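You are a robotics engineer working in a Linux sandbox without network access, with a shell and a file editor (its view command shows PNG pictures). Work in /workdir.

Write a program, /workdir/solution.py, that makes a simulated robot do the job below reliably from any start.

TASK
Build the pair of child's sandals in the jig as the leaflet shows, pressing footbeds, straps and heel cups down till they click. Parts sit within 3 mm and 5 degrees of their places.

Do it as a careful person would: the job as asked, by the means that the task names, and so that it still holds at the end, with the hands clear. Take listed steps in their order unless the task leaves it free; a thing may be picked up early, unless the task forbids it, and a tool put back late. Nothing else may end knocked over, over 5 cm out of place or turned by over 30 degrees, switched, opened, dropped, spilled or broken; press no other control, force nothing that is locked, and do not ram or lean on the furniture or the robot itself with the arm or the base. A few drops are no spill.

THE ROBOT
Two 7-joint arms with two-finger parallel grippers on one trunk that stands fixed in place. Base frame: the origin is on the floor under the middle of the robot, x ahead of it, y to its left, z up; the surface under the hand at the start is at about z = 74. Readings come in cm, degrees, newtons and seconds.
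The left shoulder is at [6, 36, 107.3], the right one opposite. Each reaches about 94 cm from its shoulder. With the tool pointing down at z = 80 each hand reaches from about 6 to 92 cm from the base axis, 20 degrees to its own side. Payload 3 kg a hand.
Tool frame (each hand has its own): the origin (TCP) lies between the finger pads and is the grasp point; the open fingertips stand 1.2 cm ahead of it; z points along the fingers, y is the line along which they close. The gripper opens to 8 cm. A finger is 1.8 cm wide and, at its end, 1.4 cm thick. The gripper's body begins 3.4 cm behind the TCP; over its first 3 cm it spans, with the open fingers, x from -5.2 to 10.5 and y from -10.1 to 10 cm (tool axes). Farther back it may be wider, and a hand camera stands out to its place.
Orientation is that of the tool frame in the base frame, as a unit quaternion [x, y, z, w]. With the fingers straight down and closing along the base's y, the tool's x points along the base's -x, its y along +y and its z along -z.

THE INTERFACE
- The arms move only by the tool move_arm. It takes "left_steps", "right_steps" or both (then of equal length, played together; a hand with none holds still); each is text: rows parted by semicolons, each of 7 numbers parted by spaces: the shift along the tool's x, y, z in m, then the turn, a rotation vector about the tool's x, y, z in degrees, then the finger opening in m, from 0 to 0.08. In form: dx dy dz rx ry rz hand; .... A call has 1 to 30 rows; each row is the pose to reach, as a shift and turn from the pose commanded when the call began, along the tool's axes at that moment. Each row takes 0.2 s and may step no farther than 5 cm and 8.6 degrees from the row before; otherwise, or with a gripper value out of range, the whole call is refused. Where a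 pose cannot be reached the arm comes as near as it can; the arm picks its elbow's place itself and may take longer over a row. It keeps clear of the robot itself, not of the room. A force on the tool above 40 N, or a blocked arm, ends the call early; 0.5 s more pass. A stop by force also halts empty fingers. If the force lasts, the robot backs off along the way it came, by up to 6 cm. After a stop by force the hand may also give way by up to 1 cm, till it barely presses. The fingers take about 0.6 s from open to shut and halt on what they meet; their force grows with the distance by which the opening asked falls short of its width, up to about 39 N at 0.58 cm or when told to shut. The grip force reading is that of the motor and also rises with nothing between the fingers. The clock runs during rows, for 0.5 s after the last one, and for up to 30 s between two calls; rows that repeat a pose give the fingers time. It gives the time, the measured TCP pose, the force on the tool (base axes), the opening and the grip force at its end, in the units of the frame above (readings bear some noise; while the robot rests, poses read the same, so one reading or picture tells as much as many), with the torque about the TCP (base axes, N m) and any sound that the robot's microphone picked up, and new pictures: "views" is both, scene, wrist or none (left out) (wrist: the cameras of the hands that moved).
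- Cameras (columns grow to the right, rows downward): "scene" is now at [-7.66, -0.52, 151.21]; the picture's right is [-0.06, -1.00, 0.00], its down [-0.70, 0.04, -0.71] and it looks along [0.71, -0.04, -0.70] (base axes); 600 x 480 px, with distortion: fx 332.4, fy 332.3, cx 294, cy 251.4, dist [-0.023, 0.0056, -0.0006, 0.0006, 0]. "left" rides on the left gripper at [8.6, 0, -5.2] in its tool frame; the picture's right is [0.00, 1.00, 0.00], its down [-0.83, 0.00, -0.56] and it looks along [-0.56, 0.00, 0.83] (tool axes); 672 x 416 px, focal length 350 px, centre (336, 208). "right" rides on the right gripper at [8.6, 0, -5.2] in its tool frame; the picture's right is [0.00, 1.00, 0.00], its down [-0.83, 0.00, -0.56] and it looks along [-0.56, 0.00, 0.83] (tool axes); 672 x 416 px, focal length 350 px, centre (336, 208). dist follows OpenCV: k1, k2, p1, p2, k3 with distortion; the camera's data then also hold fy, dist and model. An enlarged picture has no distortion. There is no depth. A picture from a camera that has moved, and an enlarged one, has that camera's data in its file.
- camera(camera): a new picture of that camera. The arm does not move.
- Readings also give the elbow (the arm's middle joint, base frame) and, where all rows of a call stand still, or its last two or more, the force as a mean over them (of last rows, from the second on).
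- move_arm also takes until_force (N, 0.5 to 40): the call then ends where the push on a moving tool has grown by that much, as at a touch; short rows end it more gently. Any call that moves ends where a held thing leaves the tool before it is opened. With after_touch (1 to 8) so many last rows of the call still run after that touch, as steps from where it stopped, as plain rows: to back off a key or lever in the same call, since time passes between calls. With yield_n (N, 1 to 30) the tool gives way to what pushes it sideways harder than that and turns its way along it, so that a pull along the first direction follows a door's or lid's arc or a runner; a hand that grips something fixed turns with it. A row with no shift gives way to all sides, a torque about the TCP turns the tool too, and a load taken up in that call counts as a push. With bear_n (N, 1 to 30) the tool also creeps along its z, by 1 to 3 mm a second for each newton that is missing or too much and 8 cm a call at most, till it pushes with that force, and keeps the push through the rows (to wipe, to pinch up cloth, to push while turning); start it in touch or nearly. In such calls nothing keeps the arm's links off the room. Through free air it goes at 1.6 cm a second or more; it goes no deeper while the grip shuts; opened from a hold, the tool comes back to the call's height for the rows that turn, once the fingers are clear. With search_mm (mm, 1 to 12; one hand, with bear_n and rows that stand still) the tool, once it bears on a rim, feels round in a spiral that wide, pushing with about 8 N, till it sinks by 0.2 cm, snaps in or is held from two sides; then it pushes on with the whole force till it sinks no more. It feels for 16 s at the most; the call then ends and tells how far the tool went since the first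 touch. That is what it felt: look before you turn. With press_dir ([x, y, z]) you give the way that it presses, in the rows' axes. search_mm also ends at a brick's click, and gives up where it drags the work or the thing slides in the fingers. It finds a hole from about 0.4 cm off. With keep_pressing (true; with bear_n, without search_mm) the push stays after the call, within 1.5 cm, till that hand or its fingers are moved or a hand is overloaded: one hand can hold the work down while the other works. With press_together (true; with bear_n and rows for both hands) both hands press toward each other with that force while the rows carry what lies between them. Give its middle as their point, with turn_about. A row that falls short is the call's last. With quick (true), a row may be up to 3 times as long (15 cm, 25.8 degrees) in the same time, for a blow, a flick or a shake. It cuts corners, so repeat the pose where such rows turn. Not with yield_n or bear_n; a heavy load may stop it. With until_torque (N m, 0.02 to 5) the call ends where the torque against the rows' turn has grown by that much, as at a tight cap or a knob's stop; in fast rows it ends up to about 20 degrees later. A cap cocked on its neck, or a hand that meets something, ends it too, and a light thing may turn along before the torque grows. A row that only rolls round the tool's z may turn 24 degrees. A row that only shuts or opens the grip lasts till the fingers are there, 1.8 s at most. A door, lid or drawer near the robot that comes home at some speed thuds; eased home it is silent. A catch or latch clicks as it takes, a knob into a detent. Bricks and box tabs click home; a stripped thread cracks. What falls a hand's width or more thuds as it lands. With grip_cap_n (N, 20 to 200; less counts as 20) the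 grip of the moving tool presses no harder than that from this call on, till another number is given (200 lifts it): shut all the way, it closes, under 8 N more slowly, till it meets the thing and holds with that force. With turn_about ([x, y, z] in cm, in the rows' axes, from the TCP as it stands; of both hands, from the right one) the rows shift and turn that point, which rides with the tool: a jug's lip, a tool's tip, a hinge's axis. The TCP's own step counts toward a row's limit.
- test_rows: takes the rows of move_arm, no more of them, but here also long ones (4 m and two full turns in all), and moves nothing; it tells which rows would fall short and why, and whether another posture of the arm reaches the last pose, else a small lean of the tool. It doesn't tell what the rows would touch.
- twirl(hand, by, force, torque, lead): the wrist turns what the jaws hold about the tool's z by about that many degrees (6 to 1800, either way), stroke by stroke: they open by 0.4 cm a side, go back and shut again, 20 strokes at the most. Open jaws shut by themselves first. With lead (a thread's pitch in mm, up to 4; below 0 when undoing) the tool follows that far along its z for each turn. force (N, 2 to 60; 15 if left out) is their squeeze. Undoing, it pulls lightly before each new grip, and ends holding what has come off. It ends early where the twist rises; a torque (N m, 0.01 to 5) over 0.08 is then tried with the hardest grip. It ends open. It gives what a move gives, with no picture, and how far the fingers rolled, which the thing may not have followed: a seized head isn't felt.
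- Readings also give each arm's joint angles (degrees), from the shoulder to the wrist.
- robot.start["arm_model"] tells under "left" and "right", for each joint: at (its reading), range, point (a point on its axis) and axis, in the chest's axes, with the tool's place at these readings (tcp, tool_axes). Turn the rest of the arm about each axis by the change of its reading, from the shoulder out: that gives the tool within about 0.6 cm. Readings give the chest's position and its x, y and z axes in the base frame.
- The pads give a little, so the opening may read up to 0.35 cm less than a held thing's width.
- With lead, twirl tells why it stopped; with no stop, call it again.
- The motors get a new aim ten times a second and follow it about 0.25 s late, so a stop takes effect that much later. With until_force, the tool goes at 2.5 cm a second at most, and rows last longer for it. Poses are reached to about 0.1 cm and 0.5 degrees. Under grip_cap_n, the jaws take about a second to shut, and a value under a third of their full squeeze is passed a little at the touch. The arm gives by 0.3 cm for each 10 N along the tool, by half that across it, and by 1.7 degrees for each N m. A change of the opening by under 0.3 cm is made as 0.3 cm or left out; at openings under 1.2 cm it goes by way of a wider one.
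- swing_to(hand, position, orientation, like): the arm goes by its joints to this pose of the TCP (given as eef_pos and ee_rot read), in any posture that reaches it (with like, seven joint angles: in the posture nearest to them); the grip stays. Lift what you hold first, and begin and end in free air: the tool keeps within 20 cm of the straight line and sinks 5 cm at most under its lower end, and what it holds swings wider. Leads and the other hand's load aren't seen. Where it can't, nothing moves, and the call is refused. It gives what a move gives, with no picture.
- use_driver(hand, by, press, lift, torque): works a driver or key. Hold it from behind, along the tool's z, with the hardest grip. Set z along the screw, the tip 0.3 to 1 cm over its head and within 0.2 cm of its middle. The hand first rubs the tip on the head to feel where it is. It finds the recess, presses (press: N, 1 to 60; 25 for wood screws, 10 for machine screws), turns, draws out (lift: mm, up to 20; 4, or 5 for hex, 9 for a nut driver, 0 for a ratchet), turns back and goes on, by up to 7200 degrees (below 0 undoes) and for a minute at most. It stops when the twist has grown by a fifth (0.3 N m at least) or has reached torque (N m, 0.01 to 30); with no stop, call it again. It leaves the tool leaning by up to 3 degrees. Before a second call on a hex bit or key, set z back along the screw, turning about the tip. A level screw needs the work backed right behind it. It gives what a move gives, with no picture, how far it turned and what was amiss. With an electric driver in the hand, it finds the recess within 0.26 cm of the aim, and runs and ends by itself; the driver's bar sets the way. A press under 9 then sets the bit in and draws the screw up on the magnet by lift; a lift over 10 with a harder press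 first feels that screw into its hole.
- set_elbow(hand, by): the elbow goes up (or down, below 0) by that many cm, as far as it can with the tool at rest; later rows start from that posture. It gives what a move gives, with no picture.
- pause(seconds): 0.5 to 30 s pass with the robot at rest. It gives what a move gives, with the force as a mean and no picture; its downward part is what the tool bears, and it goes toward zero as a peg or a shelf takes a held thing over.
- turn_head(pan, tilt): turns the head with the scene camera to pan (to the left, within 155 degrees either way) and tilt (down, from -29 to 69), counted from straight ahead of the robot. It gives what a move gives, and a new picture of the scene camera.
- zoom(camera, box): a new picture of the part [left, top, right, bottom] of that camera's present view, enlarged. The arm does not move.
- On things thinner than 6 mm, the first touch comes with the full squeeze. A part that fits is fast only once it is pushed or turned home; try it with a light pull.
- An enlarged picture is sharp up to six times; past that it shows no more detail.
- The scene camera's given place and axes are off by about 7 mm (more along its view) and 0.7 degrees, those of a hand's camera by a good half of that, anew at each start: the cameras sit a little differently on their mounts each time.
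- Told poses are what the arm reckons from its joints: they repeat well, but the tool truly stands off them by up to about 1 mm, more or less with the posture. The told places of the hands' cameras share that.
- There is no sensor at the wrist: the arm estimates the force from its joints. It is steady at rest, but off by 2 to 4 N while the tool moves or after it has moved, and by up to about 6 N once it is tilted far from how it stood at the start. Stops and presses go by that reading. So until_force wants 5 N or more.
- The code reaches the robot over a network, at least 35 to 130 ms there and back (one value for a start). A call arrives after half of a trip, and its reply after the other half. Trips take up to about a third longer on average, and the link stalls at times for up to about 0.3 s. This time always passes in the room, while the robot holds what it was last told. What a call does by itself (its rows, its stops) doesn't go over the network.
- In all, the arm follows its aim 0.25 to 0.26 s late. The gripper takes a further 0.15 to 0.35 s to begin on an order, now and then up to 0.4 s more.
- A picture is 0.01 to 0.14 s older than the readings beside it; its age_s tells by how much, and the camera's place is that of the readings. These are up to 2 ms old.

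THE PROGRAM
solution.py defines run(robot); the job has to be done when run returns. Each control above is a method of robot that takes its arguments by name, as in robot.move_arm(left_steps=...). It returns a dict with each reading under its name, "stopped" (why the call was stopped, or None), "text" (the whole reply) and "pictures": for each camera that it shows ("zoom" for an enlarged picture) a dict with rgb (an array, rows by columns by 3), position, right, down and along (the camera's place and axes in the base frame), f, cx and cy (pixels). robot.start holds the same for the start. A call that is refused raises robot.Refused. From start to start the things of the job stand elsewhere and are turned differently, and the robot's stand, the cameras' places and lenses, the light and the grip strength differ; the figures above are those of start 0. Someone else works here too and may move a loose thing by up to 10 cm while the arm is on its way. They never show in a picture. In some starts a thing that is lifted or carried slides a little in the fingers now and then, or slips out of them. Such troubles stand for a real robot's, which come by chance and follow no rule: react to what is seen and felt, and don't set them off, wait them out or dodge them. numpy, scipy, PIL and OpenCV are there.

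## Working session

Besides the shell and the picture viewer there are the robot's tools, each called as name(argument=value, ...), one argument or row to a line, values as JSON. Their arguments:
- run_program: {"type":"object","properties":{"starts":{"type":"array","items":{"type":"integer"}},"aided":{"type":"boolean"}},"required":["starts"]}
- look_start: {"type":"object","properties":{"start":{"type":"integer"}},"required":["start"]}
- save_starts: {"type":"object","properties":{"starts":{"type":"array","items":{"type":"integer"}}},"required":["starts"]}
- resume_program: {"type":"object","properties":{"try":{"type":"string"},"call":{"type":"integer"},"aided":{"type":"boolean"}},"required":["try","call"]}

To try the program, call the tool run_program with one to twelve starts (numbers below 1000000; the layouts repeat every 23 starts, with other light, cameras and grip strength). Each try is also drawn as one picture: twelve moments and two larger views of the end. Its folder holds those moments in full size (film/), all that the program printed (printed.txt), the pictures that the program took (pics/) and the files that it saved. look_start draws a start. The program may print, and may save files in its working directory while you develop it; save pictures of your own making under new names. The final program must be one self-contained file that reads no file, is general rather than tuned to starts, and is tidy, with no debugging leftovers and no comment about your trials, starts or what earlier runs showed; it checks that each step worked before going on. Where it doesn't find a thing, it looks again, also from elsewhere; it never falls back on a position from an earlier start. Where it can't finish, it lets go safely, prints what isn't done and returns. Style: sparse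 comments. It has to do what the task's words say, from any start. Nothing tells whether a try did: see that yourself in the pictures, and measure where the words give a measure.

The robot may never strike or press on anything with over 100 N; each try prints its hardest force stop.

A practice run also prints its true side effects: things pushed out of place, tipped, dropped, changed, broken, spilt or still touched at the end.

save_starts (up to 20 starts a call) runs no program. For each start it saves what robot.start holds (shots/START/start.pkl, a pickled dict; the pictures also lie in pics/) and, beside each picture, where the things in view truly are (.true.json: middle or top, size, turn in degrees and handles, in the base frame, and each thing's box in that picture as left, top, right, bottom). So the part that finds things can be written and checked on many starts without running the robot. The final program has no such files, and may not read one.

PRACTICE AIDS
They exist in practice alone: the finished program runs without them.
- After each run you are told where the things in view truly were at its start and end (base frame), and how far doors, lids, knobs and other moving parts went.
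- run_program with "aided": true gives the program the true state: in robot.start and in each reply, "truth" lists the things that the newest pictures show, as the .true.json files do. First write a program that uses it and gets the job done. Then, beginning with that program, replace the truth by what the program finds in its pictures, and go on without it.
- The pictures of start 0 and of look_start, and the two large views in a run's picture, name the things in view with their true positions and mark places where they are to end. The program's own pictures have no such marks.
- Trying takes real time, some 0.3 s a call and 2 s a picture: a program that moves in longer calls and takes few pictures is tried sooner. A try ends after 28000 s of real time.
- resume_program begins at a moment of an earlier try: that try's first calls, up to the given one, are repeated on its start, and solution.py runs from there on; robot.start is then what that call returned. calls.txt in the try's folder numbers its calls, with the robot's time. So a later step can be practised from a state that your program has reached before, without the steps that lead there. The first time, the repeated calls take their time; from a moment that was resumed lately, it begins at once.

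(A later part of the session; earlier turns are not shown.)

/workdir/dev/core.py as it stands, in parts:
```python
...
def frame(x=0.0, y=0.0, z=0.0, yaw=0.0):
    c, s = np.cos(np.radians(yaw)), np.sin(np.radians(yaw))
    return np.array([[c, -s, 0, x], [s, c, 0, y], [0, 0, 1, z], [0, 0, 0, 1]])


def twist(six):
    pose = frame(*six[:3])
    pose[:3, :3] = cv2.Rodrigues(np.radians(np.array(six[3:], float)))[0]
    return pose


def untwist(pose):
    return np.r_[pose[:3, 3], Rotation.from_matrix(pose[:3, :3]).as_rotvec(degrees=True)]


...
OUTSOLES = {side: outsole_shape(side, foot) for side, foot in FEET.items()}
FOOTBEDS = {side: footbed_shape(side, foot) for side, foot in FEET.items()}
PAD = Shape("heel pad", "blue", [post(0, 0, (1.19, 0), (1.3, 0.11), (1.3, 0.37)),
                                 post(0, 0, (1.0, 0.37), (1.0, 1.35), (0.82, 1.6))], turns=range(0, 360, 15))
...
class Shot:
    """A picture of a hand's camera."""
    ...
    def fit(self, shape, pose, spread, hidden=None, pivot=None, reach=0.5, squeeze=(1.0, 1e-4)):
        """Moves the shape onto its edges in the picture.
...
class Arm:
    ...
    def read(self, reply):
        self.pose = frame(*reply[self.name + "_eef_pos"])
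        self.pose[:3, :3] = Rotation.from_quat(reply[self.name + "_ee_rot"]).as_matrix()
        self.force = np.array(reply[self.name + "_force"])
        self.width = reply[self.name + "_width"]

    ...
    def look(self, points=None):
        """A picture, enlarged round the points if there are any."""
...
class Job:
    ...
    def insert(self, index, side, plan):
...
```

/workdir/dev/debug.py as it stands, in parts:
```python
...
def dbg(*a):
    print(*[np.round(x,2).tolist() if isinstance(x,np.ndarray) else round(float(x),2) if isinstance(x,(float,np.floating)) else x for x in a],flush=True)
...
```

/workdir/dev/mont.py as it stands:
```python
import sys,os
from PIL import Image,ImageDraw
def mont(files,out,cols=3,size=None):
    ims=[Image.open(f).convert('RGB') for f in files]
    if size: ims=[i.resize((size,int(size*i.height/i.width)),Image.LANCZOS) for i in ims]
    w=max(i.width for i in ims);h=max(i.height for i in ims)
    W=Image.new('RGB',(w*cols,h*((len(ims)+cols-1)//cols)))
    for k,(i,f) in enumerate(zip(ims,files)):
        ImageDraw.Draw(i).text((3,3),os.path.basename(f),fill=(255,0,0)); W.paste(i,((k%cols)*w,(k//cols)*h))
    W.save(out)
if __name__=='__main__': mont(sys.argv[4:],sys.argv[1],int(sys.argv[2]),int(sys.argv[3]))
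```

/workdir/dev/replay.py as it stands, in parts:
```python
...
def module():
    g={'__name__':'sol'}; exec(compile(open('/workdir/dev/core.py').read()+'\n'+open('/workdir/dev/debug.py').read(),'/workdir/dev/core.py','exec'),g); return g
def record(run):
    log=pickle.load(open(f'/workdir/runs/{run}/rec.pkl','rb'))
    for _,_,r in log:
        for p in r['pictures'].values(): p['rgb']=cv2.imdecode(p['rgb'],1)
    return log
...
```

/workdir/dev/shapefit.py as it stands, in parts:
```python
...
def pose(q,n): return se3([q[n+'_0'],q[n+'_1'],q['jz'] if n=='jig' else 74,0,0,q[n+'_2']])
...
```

run_program(
  starts=[12],
)

```text
start 12: the program crashed; ended at 202 s after 133 calls; force stops 0; side effects: sd bed right is still touched; picture: runs/008_start12/film.png
truly, at the start (base frame, cm): white left-foot outsole middle [68.7, 27.0, 74.8], turned -77.0 degrees; blue heel pad middle [78.0, 41.8, 74.8], turned -98.0 degrees; white right-foot outsole middle [66.1, 17.3, 74.8], turned -84.0 degrees; blue heel pad middle [83.7, 38.7, 74.8], turned -111.0 degrees; yellow left-foot footbed middle [67.4, -17.1, 74.6], turned -86.0 degrees; pink toe strap middle [80.7, 27.9, 75.9], turned -90.0 degrees; teal instep strap middle [83.2, -18.3, 76.4], turned -66.0 degrees; purple heel cup middle [74.0, -38.6, 75.7], turned -84.0 degrees; yellow right-foot footbed middle [66.8, -26.5, 74.6], turned -81.0 degrees; pink toe strap middle [78.3, 16.4, 75.9], turned -83.0 degrees; teal instep strap middle [89.8, -29.3, 76.4], turned -50.0 degrees; purple heel cup middle [82.1, -36.6, 75.7], turned -55.0 degrees; door lever middle [33.5, 65.7, 102.1], turned to -0.0 degrees (shut 0.0, open 40.0)
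truly, at the end (base frame, cm): white left-foot outsole middle [74.7, 5.6, 75.6], turned -86.0 degrees; blue heel pad middle [69.5, 5.6, 76.4], turned -135.0 degrees; white right-foot outsole middle [75.5, -4.9, 75.6], turned -86.0 degrees; blue heel pad middle [70.3, -4.8, 76.4], turned -173.0 degrees; yellow left-foot footbed middle [67.4, -17.1, 74.6], turned -86.0 degrees; pink toe strap middle [80.7, 27.9, 75.9], turned -90.0 degrees; teal instep strap middle [83.2, -18.3, 76.4], turned -66.0 degrees; purple heel cup middle [74.0, -38.6, 75.7], turned -84.0 degrees; yellow right-foot footbed middle [75.6, -4.8, 78.3], turned -85.0 degrees; pink toe strap middle [78.3, 16.4, 75.9], turned -83.0 degrees; teal instep strap middle [89.8, -29.3, 76.4], turned -50.0 degrees; purple heel cup middle [82.1, -36.6, 75.7], turned -55.0 degrees; sandal leaflet middle [98.8, 11.4, 87.3], turned -94.0 degrees; door lever middle [33.5, 65.7, 102.1], turned to -0.0 degrees (shut 0.0, open 40.0)
truly, parts that move: door lever turns from 0 (shut) to 40 (open) degrees: -0 at the start, -0 to -0 on the way, -0 at the end
97
  grip [-0.47, 0.0, 0.39, -0.02, 1.77, 0.16] 0.53 1.78
  base right outsole [-0.04, -0.01, 0.04, -0.08, -0.02, -0.08] 1.0
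  grip [0.05, -0.03, -0.02, -0.62, -0.32, -0.01] 0.48 1.78
  base right outsole [0.0, -0.01, -0.01, -0.04, 0.01, 0.05] 0.95
  at 0.5 [-0.05, -0.05, 1.0, -0.34, 0.05, 0.12] [-0.3, -0.2, -0.5]
  at 0.2 [-0.02, 0.08, 0.64, -0.26, -0.04, 0.12] [0.0, -0.9, 0.5]
  in False [0.05, -0.05, -0.24, -0.27, -0.19, 0.22] [-0.4, 0.1, 2.6]
  base right outsole [0.0, 0.04, 0.01, 0.01, 0.02, -0.14] 1.0
verify heel pad -1 [0.02, 0.28, -0.04, 3.62, -0.18, 0.6] 0.83
   left footbed [67.31, -17.2, 74.67] 3.71 0.97
   right footbed [66.65, -26.63, 74.79] 9.43 0.85
   toe strap [80.57, 27.94, 75.94] 0.51 0.74
   toe strap [78.41, 16.32, 75.74] 7.94 0.83
   instep strap [83.12, -18.38, 76.37] 24.83 0.8
   instep strap [89.74, -29.4, 76.35] 40.95 0.75
   heel cup [73.85, -38.6, 75.86] 6.8 0.87
   heel cup [81.87, -36.66, 75.89] 35.42 0.85
PLAN right footbed -1 0.7 True right [-1.0, -0.09, 1.45, 180.0, 0.0, 180.0] 7.33 [np.float64(1.9), np.float64(0.7)]
pick right footbed right [66.76, -26.56, 74.07, 0.02, 0.21, 9.39] 0.89 [66.75, -26.56, 74.0, -0.01, 0.1, 9.4] 0.96
  width 4.98 5.93 err [0.03, 0.03, -0.04, 0.22, 0.13, 0.11] [0.5, -0.9, 1.1]
  gripped [-0.08, -0.03, 0.08, -0.14, -0.13, -0.18] 0.91 0.85 0.84
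  grip [0.01, 0.0, 0.02, -0.01, 0.07, 0.1] 0.89 4.98
  base right outsole [0.03, -0.02, -0.12, -0.0, -0.02, 0.08] 0.84
  grip [0.03, -0.03, -0.21, 0.46, 0.06, 0.48] 0.2 5.94
cpu 10 calls 133
Traceback (most recent call last):
  File "solution.py", line 1072, in run
    try: _run(rec)
         ~~~~^^^^^
  File "solution.py", line 1040, in run
    Job(robot).run()
    ~~~~~~~~~~~~~~^^
  File "solution.py", line 1034, in run
    self.do_step(index)
    ~~~~~~~~~~~~^^^^^^^
  File "solution.py", line 1021, in do_step
    self.insert(index, side, plan)
    ~~~~~~~~~~~^^^^^^^^^^^^^^^^^^^
  File "solution.py", line 983, in insert
    inspect(0.3)
    ~~~~~~~^^^^^
  File "solution.py", line 976, in inspect
    held = self.check_grip(arm, shot, reach)
  File "solution.py", line 937, in check_grip
    raise Trouble("the %s is not in the fingers as it should be" % held.shape.name)
<run_path>.Trouble: the right footbed is not in the fingers as it should be
```

```bash
cd /workdir && grep -v '^   [a-z]' runs/008_start12/printed.txt | cut -c1-170 | sed -n 15,90p; python3 dev/mont.py /tmp/m.png 4 480 $(ls runs/008_start12/dbg/*.jpg | tail -n 20)
```

```text
  view [75.48, 0.56, 75.15, 0.3, -0.12, 3.79] 0.97
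calibrated left [0.16, 0.3, 0.31, -0.32, 0.35, -0.21, 74.99, 0.24, 74.83, 4.03] 0.77
PLAN left outsole 1 0.85 True left [-1.0, 0.09, 1.42, 180.0, 0.0, 180.0] 7.33 [np.float64(0.8), np.float64(2.4)]
pick left outsole left [68.62, 26.78, 74.09, 0.01, 0.29, 12.46] 0.99 [68.65, 26.8, 74.05, -0.02, 0.12, 12.5] 0.95
  width 3.99 5.93 err [0.03, -0.0, 0.01, 0.01, -0.11, -0.01] [-1.4, -0.7, 0.4]
  gripped [-0.04, 0.02, -0.01, 0.05, 0.11, 0.01] 0.94 0.68 0.69
  grip [0.01, 0.0, -0.01, 0.35, -0.2, 0.21] 0.79 4.03
  base jig [-0.02, 0.02, -0.02, 0.06, 0.06, 0.07] 0.91
  grip [0.02, -0.01, 0.0, -0.11, 0.16, 0.06] 0.84 4.03
  base jig [-0.03, -0.01, 0.01, -0.01, -0.01, -0.06] 0.9
  at 0.5 [-0.0, -0.02, 1.32, 0.01, 0.24, -0.2] [-1.4, -1.0, -0.4]
  at 0.2 [0.01, -0.01, 0.97, 0.01, 0.24, -0.2] [-0.5, -1.2, -1.7]
     [52] stopped in row 13 (left hand): the force on the tool changed by as much as was asked; the commanded pose now lies on the row's line, as far along as the tool go
  in True [0.02, -0.05, -0.01, -0.35, 0.03, -0.2] [-0.6, 0.0, -1.8]
  base jig [0.04, 0.02, 0.01, 0.03, 0.09, -0.02] 0.97
verify left outsole 1 [-0.03, -0.05, 0.03, -0.06, 0.07, 0.11] 0.98
PLAN right outsole -1 2.39 True right [-2.05, -0.08, 1.56, 180.0, 10.0, 180.0] 7.14 [np.float64(2.4)]
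pick right outsole right [66.05, 17.33, 74.02, -0.03, 0.14, 6.16] 0.95 [66.08, 17.35, 74.01, -0.05, 0.03, 6.19] 0.94
  width 3.83 5.74 err [0.07, 0.03, -0.01, -0.04, 0.12, -0.02] [-0.3, 0.6, -0.6]
  gripped [0.07, -0.04, -0.03, -0.23, -0.25, -1.1] 0.4 0.68 0.66
  grip [-0.23, -0.14, -0.37, -1.61, -8.01, 0.86] 0.47 3.83
  base jig [0.02, 0.02, -0.01, 0.11, -0.0, 0.15] 0.91
  grip [0.02, -0.06, -0.01, -0.17, -1.24, 1.15] 0.55 3.83
  base jig [0.03, -0.01, -0.02, 0.02, 0.0, -0.1] 0.97
  at 0.5 [-0.06, 0.01, 1.32, 0.32, -0.2, -0.2] [0.1, -0.5, 0.7]
  at 0.2 [0.0, 0.03, 0.97, -0.13, 0.16, 0.25] [0.6, 0.0, 0.3]
     [72] stopped in row 8 (right hand): the force on the tool changed by as much as was asked; the commanded pose now lies on the row's line, as far along as the tool go
  in True [0.02, 0.03, 0.67, -0.13, 0.28, 0.25] [-0.9, -0.9, 0.7]
  grip [-0.22, 0.11, 0.55, 3.09, -0.11, -1.45] 0.86 3.83
  base jig [-0.01, -0.0, -0.03, 0.01, 0.0, 0.03] 0.96
  at 0.5 [-0.02, 0.04, 1.38, -0.37, 0.06, 0.17] [1.6, 0.2, -2.5]
  at 0.2 [-0.02, 0.04, 1.04, -0.37, 0.06, 0.17] [1.9, -0.4, -1.5]
     [77] stopped in row 11 (right hand): the force on the tool changed by as much as was asked; the commanded pose now lies on the row's line, as far along as the tool g
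  in True [0.06, 0.07, 0.13, -0.37, 0.06, 0.17] [1.5, 0.2, 0.6]
  base jig [0.07, 0.02, 0.02, -0.21, -0.09, 0.07] 0.97
verify right outsole -1 [0.02, 0.03, 0.05, -0.15, 0.15, 0.23] 0.93
PLAN heel pad 1 0.03 True left [0.0, 0.0, 1.82, 180.0, 0.0, -0.0] 3.4 [np.float64(0.0), np.float64(0.4), np.float64(0.1), np.float64(0.4)]
pick heel pad left [77.92, 41.73, 74.01, 0.06, -0.04, -4.72] 0.9 [77.92, 41.75, 74.05, 0.06, -0.04, -5.96] 1.0
  width 1.75 2.0 err [0.08, -0.0, -0.05, -0.21, 0.1, -0.22] [0.5, 0.0, 0.6]
  gripped [-0.06, -0.01, 0.01, -0.02, 0.06, 0.02] 0.59 1 0.95
  grip [-0.47, -0.0, 0.49, 0.2, 0.52, -0.02] 0.5 1.75
  base left outsole [0.02, 0.0, 0.01, -0.05, 0.0, 0.03] 0.98
  grip [-0.1, 0.01, -0.01, -0.0, 2.71, -0.09] 0.5 1.75
  base left outsole [0.02, 0.01, 0.01, -0.02, -0.0, 0.01] 0.96
  at 0.5 [0.01, 0.05, 0.96, 0.27, -0.04, -0.09] [-0.4, -1.7, -0.2]
  at 0.2 [-0.0, 0.05, 0.61, 0.27, -0.04, -0.09] [-0.6, -0.3, 0.3]
     [97] stopped in row 10 (left hand): the force on the tool changed by as much as was asked; the commanded pose now lies on the row's line, as far along as the tool go
  in True [-0.01, -0.09, -0.18, 0.27, -0.04, -0.09] [-0.3, -2.7, 0.5]
  base left outsole [-0.01, 0.07, 0.01, 0.0, 0.01, -0.0] 0.98
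verify heel pad 1 [-0.02, 0.3, -0.05, 3.81, 1.52, -1.24] 0.85
PLAN heel pad -1 0.49 True left [0.03, 0.0, 1.89, 180.0, 5.0, -0.0] 3.4 [np.float64(0.5)]
pick heel pad left [83.63, 38.62, 74.01, -0.05, 0.03, 5.39] 0.86 [83.66, 38.65, 74.02, -0.1, -0.01, 5.76] 1.0
  width 1.78 2.0 err [-0.03, -0.0, 0.08, 0.03, 0.08, -0.33] [-0.8, -0.8, -0.5]
  gripped [-0.03, 0.0, 0.01, 0.08, 0.04, 0.03] 0.46 1 0.97
  grip [-0.47, 0.0, 0.39, -0.02, 1.77, 0.16] 0.53 1.78
  base right outsole [-0.04, -0.01, 0.04, -0.08, -0.02, -0.08] 1.0
  grip [0.05, -0.03, -0.02, -0.62, -0.32, -0.01] 0.48 1.78
  base right outsole [0.0, -0.01, -0.01, -0.04, 0.01, 0.05] 0.95
  at 0.5 [-0.05, -0.05, 1.0, -0.34, 0.05, 0.12] [-0.3, -0.2, -0.5]
  at 0.2 [-0.02, 0.08, 0.64, -0.26, -0.04, 0.12] [0.0, -0.9, 0.5]
  in False [0.05, -0.05, -0.24, -0.27, -0.19, 0.22] [-0.4, 0.1, 2.6]
  base right outsole [0.0, 0.04, 0.01, 0.01, 0.02, -0.14] 1.0
verify heel pad -1 [0.02, 0.28, -0.04, 3.62, -0.18, 0.6] 0.83
PLAN right footbed -1 0.7 True right [-1.0, -0.09, 1.45, 180.0, 0.0, 180.0] 7.33 [np.float64(1.9), np.float64(0.7)]
pick right footbed right [66.76, -26.56, 74.07, 0.02, 0.21, 9.39] 0.89 [66.75, -26.56, 74.0, -0.01, 0.1, 9.4] 0.96
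  width 4.98 5.93 err [0.03, 0.03, -0.04, 0.22, 0.13, 0.11] [0.5, -0.9, 1.1]
  gripped [-0.08, -0.03, 0.08, -0.14, -0.13, -0.18] 0.91 0.85 0.84
  grip [0.01, 0.0, 0.02, -0.01, 0.07, 0.1] 0.89 4.98
  base right outsole [0.03, -0.02, -0.12, -0.0, -0.02, 0.08] 0.84
  grip [0.03, -0.03, -0.21, 0.46, 0.06, 0.48] 0.2 5.94
cpu 10 calls 133
Traceback (most recent call last):
```

View /tmp/m.png

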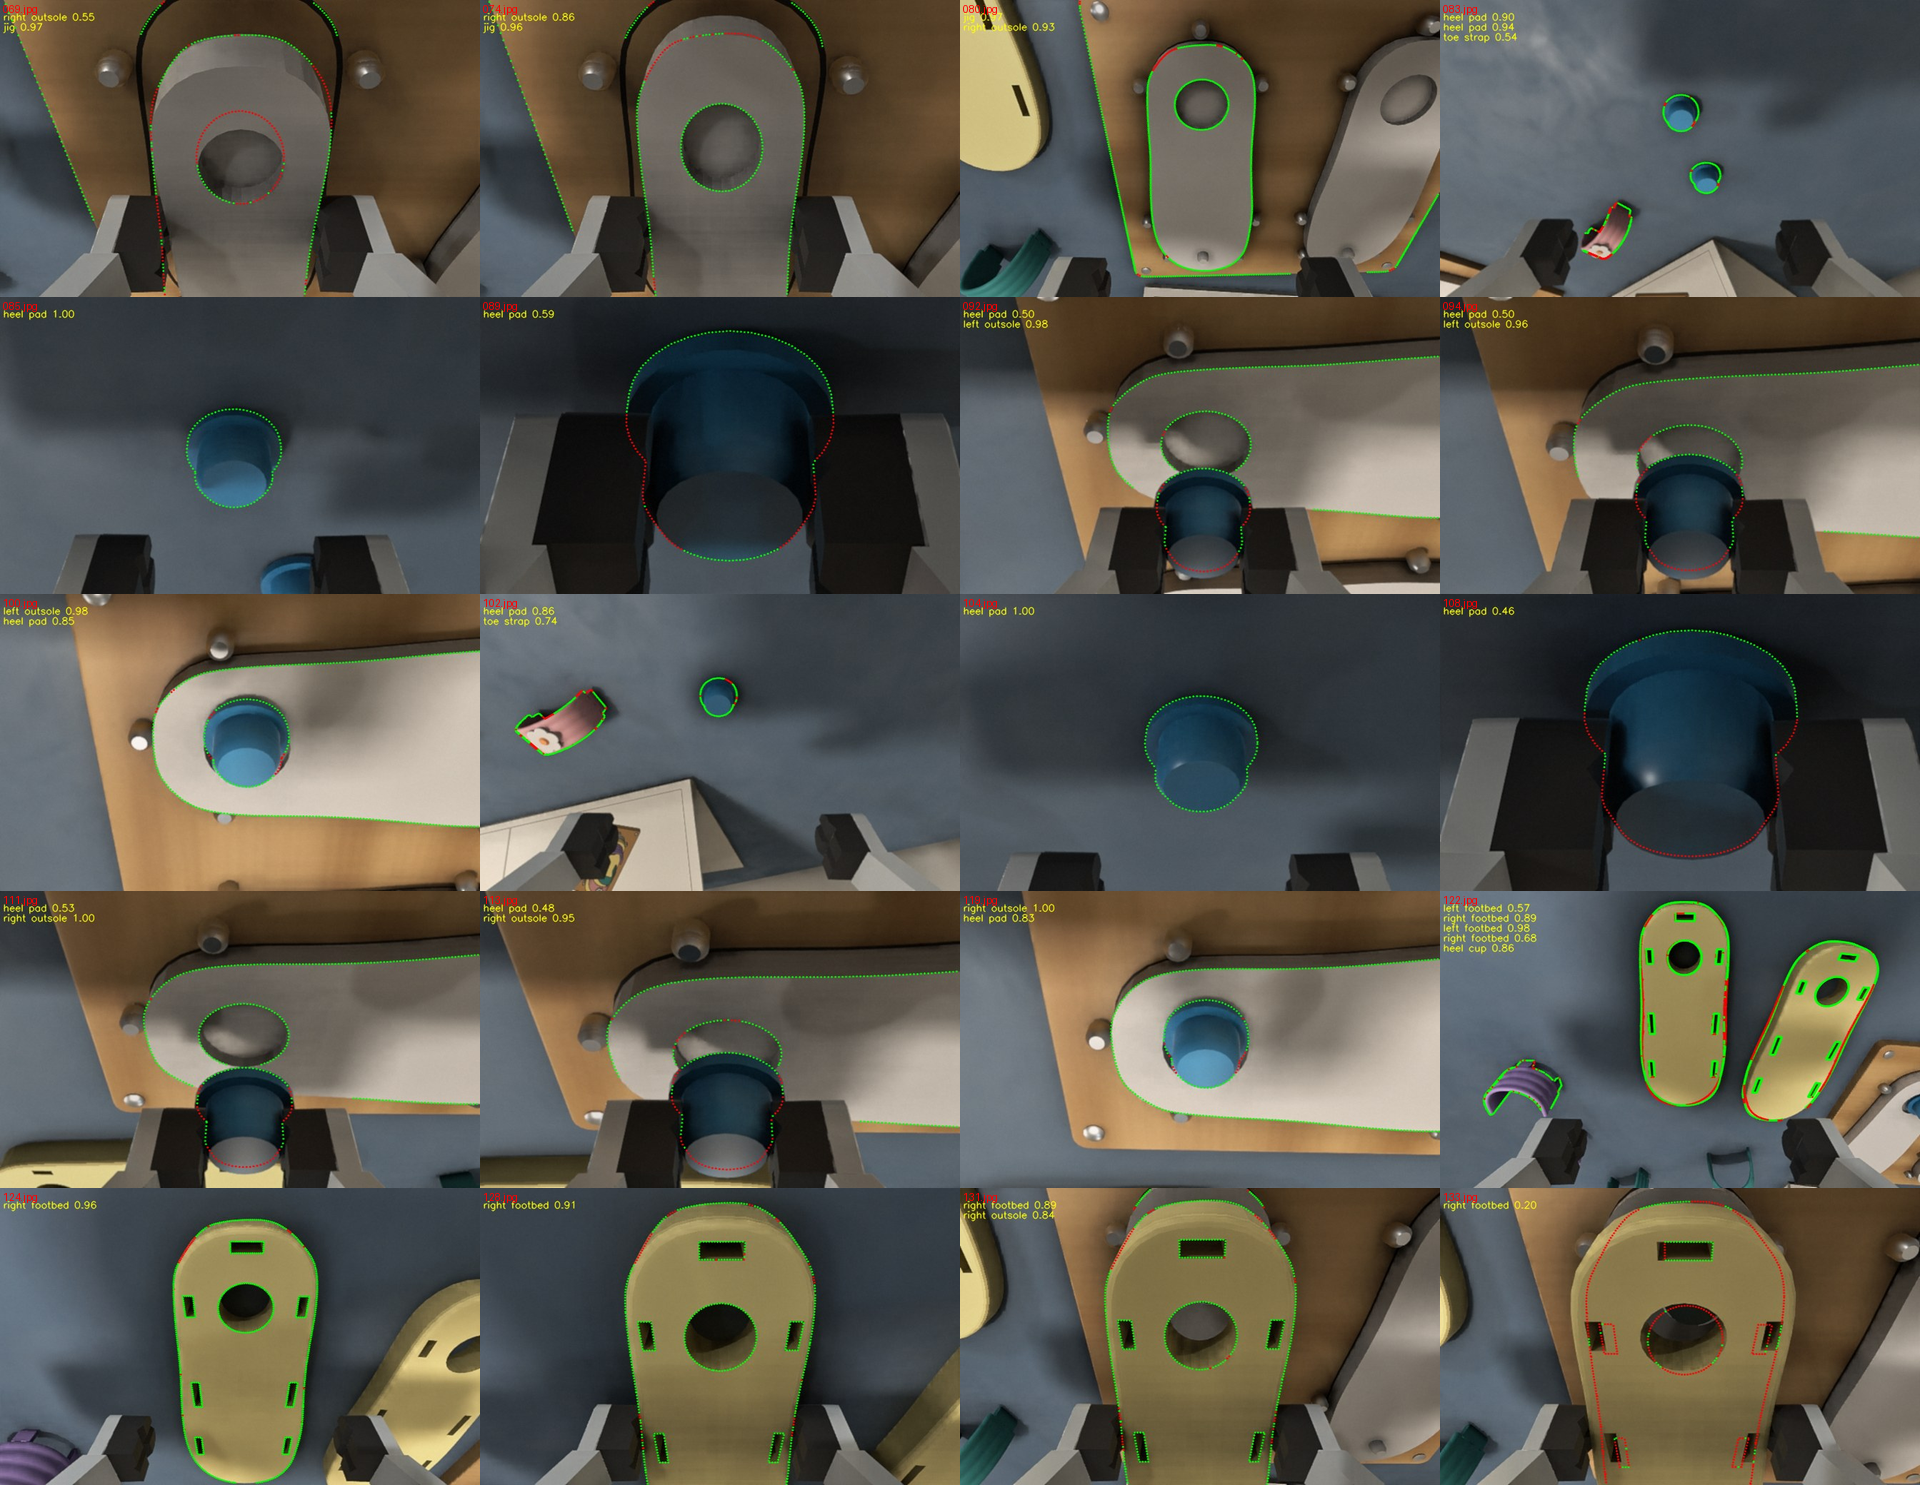

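```bash
cd /workdir
cat > /tmp/t.py <<'E'
import sys,os; sys.path.insert(0,'/workdir/dev')
import numpy as np,replay,types,cv2
g=replay.module(); globals().update({k:v for k,v in g.items() if not k.startswith('__')}); os.system('rm -rf /tmp/rp/dbg'); os.chdir('/tmp/rp')
log=replay.record('008_start12'); rb=types.SimpleNamespace(start=log[0][2])
M={-1:[-0.14, -0.04, 0.21, 0.09, -0.05, 0.08],1:[0.16, 0.3, 0.31, -0.32, 0.35, -0.21]}
def P(v): T=frame(*v[:3]); T[:3,:3]=Rotation.from_euler('xyz',v[3:],degrees=True).as_matrix(); return T
import copy
for ids,side,shape,grip,w in (((44,47,49),1,OUTSOLES[1],[-1.0, 0.09, 1.42, 180.0, 0.0, 180.0],5.93),((64,67,69,74),-1,OUTSOLES[-1],[-2.05, -0.08, 1.56, 180.0, 10.0, 180.0],5.74),((89,92,94),1,PAD,[0.0, 0.0, 1.82, 180.0, 0.0, -0.0],0),((108,111,113),1,PAD,[0.03, 0.0, 1.89, 180.0, 5.0, -0.0],0),((128,131,133),-1,FOOTBEDS[-1],[-1.0, -0.09, 1.45, 180.0, 0.0, 180.0],5.93)):
  for i in ids:
   for outl in (False,True) if 'outs' in shape.name else (True,):
    shape=copy.copy(shape); shape.outlined=outl
    arm=Arm(rb,side); arm.mount=twist(M[side]); arm.read(log[i-1][2]); shot=Shot(list(log[i][2]['pictures'].values())[0],arm); shot._id=i+1000*outl
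    sq=min(1,(arm.width+.06)/w) if w else 1
    out=[]
    for spread,reach in (((.3,.1,.3,1.5,3,1.5),.5),((.05,.1,.05,1,1,1.5),.15)):
        f=shot.fit(shape,arm.pose@inv(P(grip)),spread,shot.fingers,arm.pose,reach,(sq,0.005 if w else 1e-4))
        out+=[untwist(inv(arm.pose)@f.pose@P(grip)),f.quality,f.squeeze-sq]
    dbg(shape.name,i,outl,*out)
E
python3 /tmp/t.py; python3 dev/mont.py /tmp/m.png 4 480 /tmp/rp/dbg/10[4-7]*.jpg /tmp/rp/dbg/109*.jpg /tmp/rp/dbg/113*.jpg
```

```text
left outsole 44 False [-0.04, 0.02, -0.0, 0.21, 0.16, -0.0] 0.93 0.0 [-0.04, 0.02, -0.0, 0.2, 0.16, -0.0] 0.93 0.0
left outsole 44 True [-0.04, 0.03, -0.0, 0.52, 0.11, -0.04] 0.92 0.0 [-0.04, 0.03, -0.0, 0.49, 0.11, -0.04] 0.92 0.0
left outsole 47 False [-0.03, 0.01, -0.01, 0.32, 0.01, 0.29] 0.83 -0.0 [-0.03, 0.02, -0.01, 0.32, -0.01, 0.28] 0.83 -0.0
left outsole 47 True [-0.03, 0.02, -0.01, 0.43, -0.06, 0.26] 0.86 -0.0 [-0.03, 0.02, -0.01, 0.36, -0.04, 0.26] 0.86 -0.0
left outsole 49 False [-0.01, 0.01, -0.01, 0.33, 0.06, 0.25] 0.83 -0.0 [-0.01, 0.01, -0.01, 0.33, 0.05, 0.25] 0.85 -0.0
left outsole 49 True [-0.02, 0.0, -0.01, 0.46, -0.16, 0.33] 0.87 -0.0 [-0.02, 0.0, -0.01, 0.41, -0.16, 0.33] 0.87 -0.0
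right outsole 64 False [-0.22, -0.05, -0.42, -0.39, -9.72, -0.55] 0.53 -0.0 [-0.04, 0.0, 0.06, 0.38, -0.8, -1.21] 0.32 -0.0
right outsole 64 True [-0.57, -0.01, 0.13, -0.09, -0.17, -1.18] 0.67 0.0 [-0.09, 0.0, 0.12, -0.21, -1.37, -0.81] 0.25 -0.0
right outsole 67 False [-0.24, -0.1, -0.42, -0.85, -10.06, -0.28] 0.54 -0.0 [0.02, -0.05, -0.11, 0.4, -2.19, 0.35] 0.28 0.01
right outsole 67 True [-0.57, -0.03, 0.13, -0.1, -0.09, -1.31] 0.74 0.0 [0.05, -0.06, -0.13, 0.21, -1.9, 0.64] 0.23 0.01
right outsole 69 False [-0.27, -0.13, -0.35, 1.06, -12.32, 0.39] 0.55 -0.0 [-0.0, 0.0, -0.05, -0.32, -1.3, -0.6] 0.21 -0.01
right outsole 69 True [-0.53, -0.0, 0.12, 0.1, -1.49, -1.22] 0.8 0.0 [-0.06, 0.08, -0.09, 1.15, 0.3, -0.57] 0.22 -0.0
right outsole 74 False [-0.42, -0.03, 0.18, 0.11, -10.06, -0.81] 0.85 0.0 [0.02, 0.05, 0.06, -0.27, -1.44, -1.74] 0.23 -0.0
right outsole 74 True [-0.41, -0.02, 0.18, 0.36, -9.85, -0.92] 0.89 0.0 [-0.18, 0.07, 0.11, -0.04, -3.3, -0.81] 0.34 -0.01
heel pad 89 True [-0.14, -0.01, 0.13, 0.01, -4.31, -0.13] 0.91 -0.0 [-0.13, -0.01, 0.09, -0.18, -2.49, -0.02] 0.92 -0.0
heel pad 92 True [-0.31, -0.01, 0.35, 0.41, -5.88, 0.18] 0.57 -0.0 [-0.02, -0.02, -0.0, 0.41, -0.97, -0.14] 0.47 -0.0
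heel pad 94 True [-0.23, -0.0, 0.22, 0.3, -4.66, -0.11] 0.54 -0.0 [-0.04, -0.01, -0.01, 0.55, -1.38, -0.41] 0.53 -0.0
heel pad 108 True [-0.04, 0.0, 0.07, -0.21, -4.35, -0.41] 0.67 -0.0 [-0.02, -0.0, 0.03, -0.35, -2.74, 0.07] 0.65 -0.0
heel pad 111 True [-0.29, 0.02, 0.24, 0.53, -3.09, 0.01] 0.57 -0.0 [-0.06, 0.02, -0.03, 0.06, -0.61, -0.21] 0.53 -0.0
heel pad 113 True [-0.26, -0.0, 0.22, 0.08, -2.72, 0.19] 0.56 -0.0 [-0.04, -0.0, -0.02, -0.03, -0.71, 0.29] 0.53 -0.0
right footbed 128 True [-0.09, -0.01, 0.08, -0.17, -0.08, -0.13] 0.94 -0.01 [-0.09, -0.01, 0.08, -0.17, -0.07, -0.13] 0.94 -0.01
right footbed 131 True [-0.07, -0.01, 0.08, -0.11, -0.11, -0.01] 0.91 -0.01 [-0.07, -0.01, 0.07, -0.1, -0.1, -0.01] 0.91 -0.01
right footbed 133 True [-0.11, -0.03, 0.08, -0.14, 0.03, -0.27] 0.92 -0.01 [-0.11, -0.03, 0.07, -0.14, 0.04, -0.27] 0.92 -0.01
```

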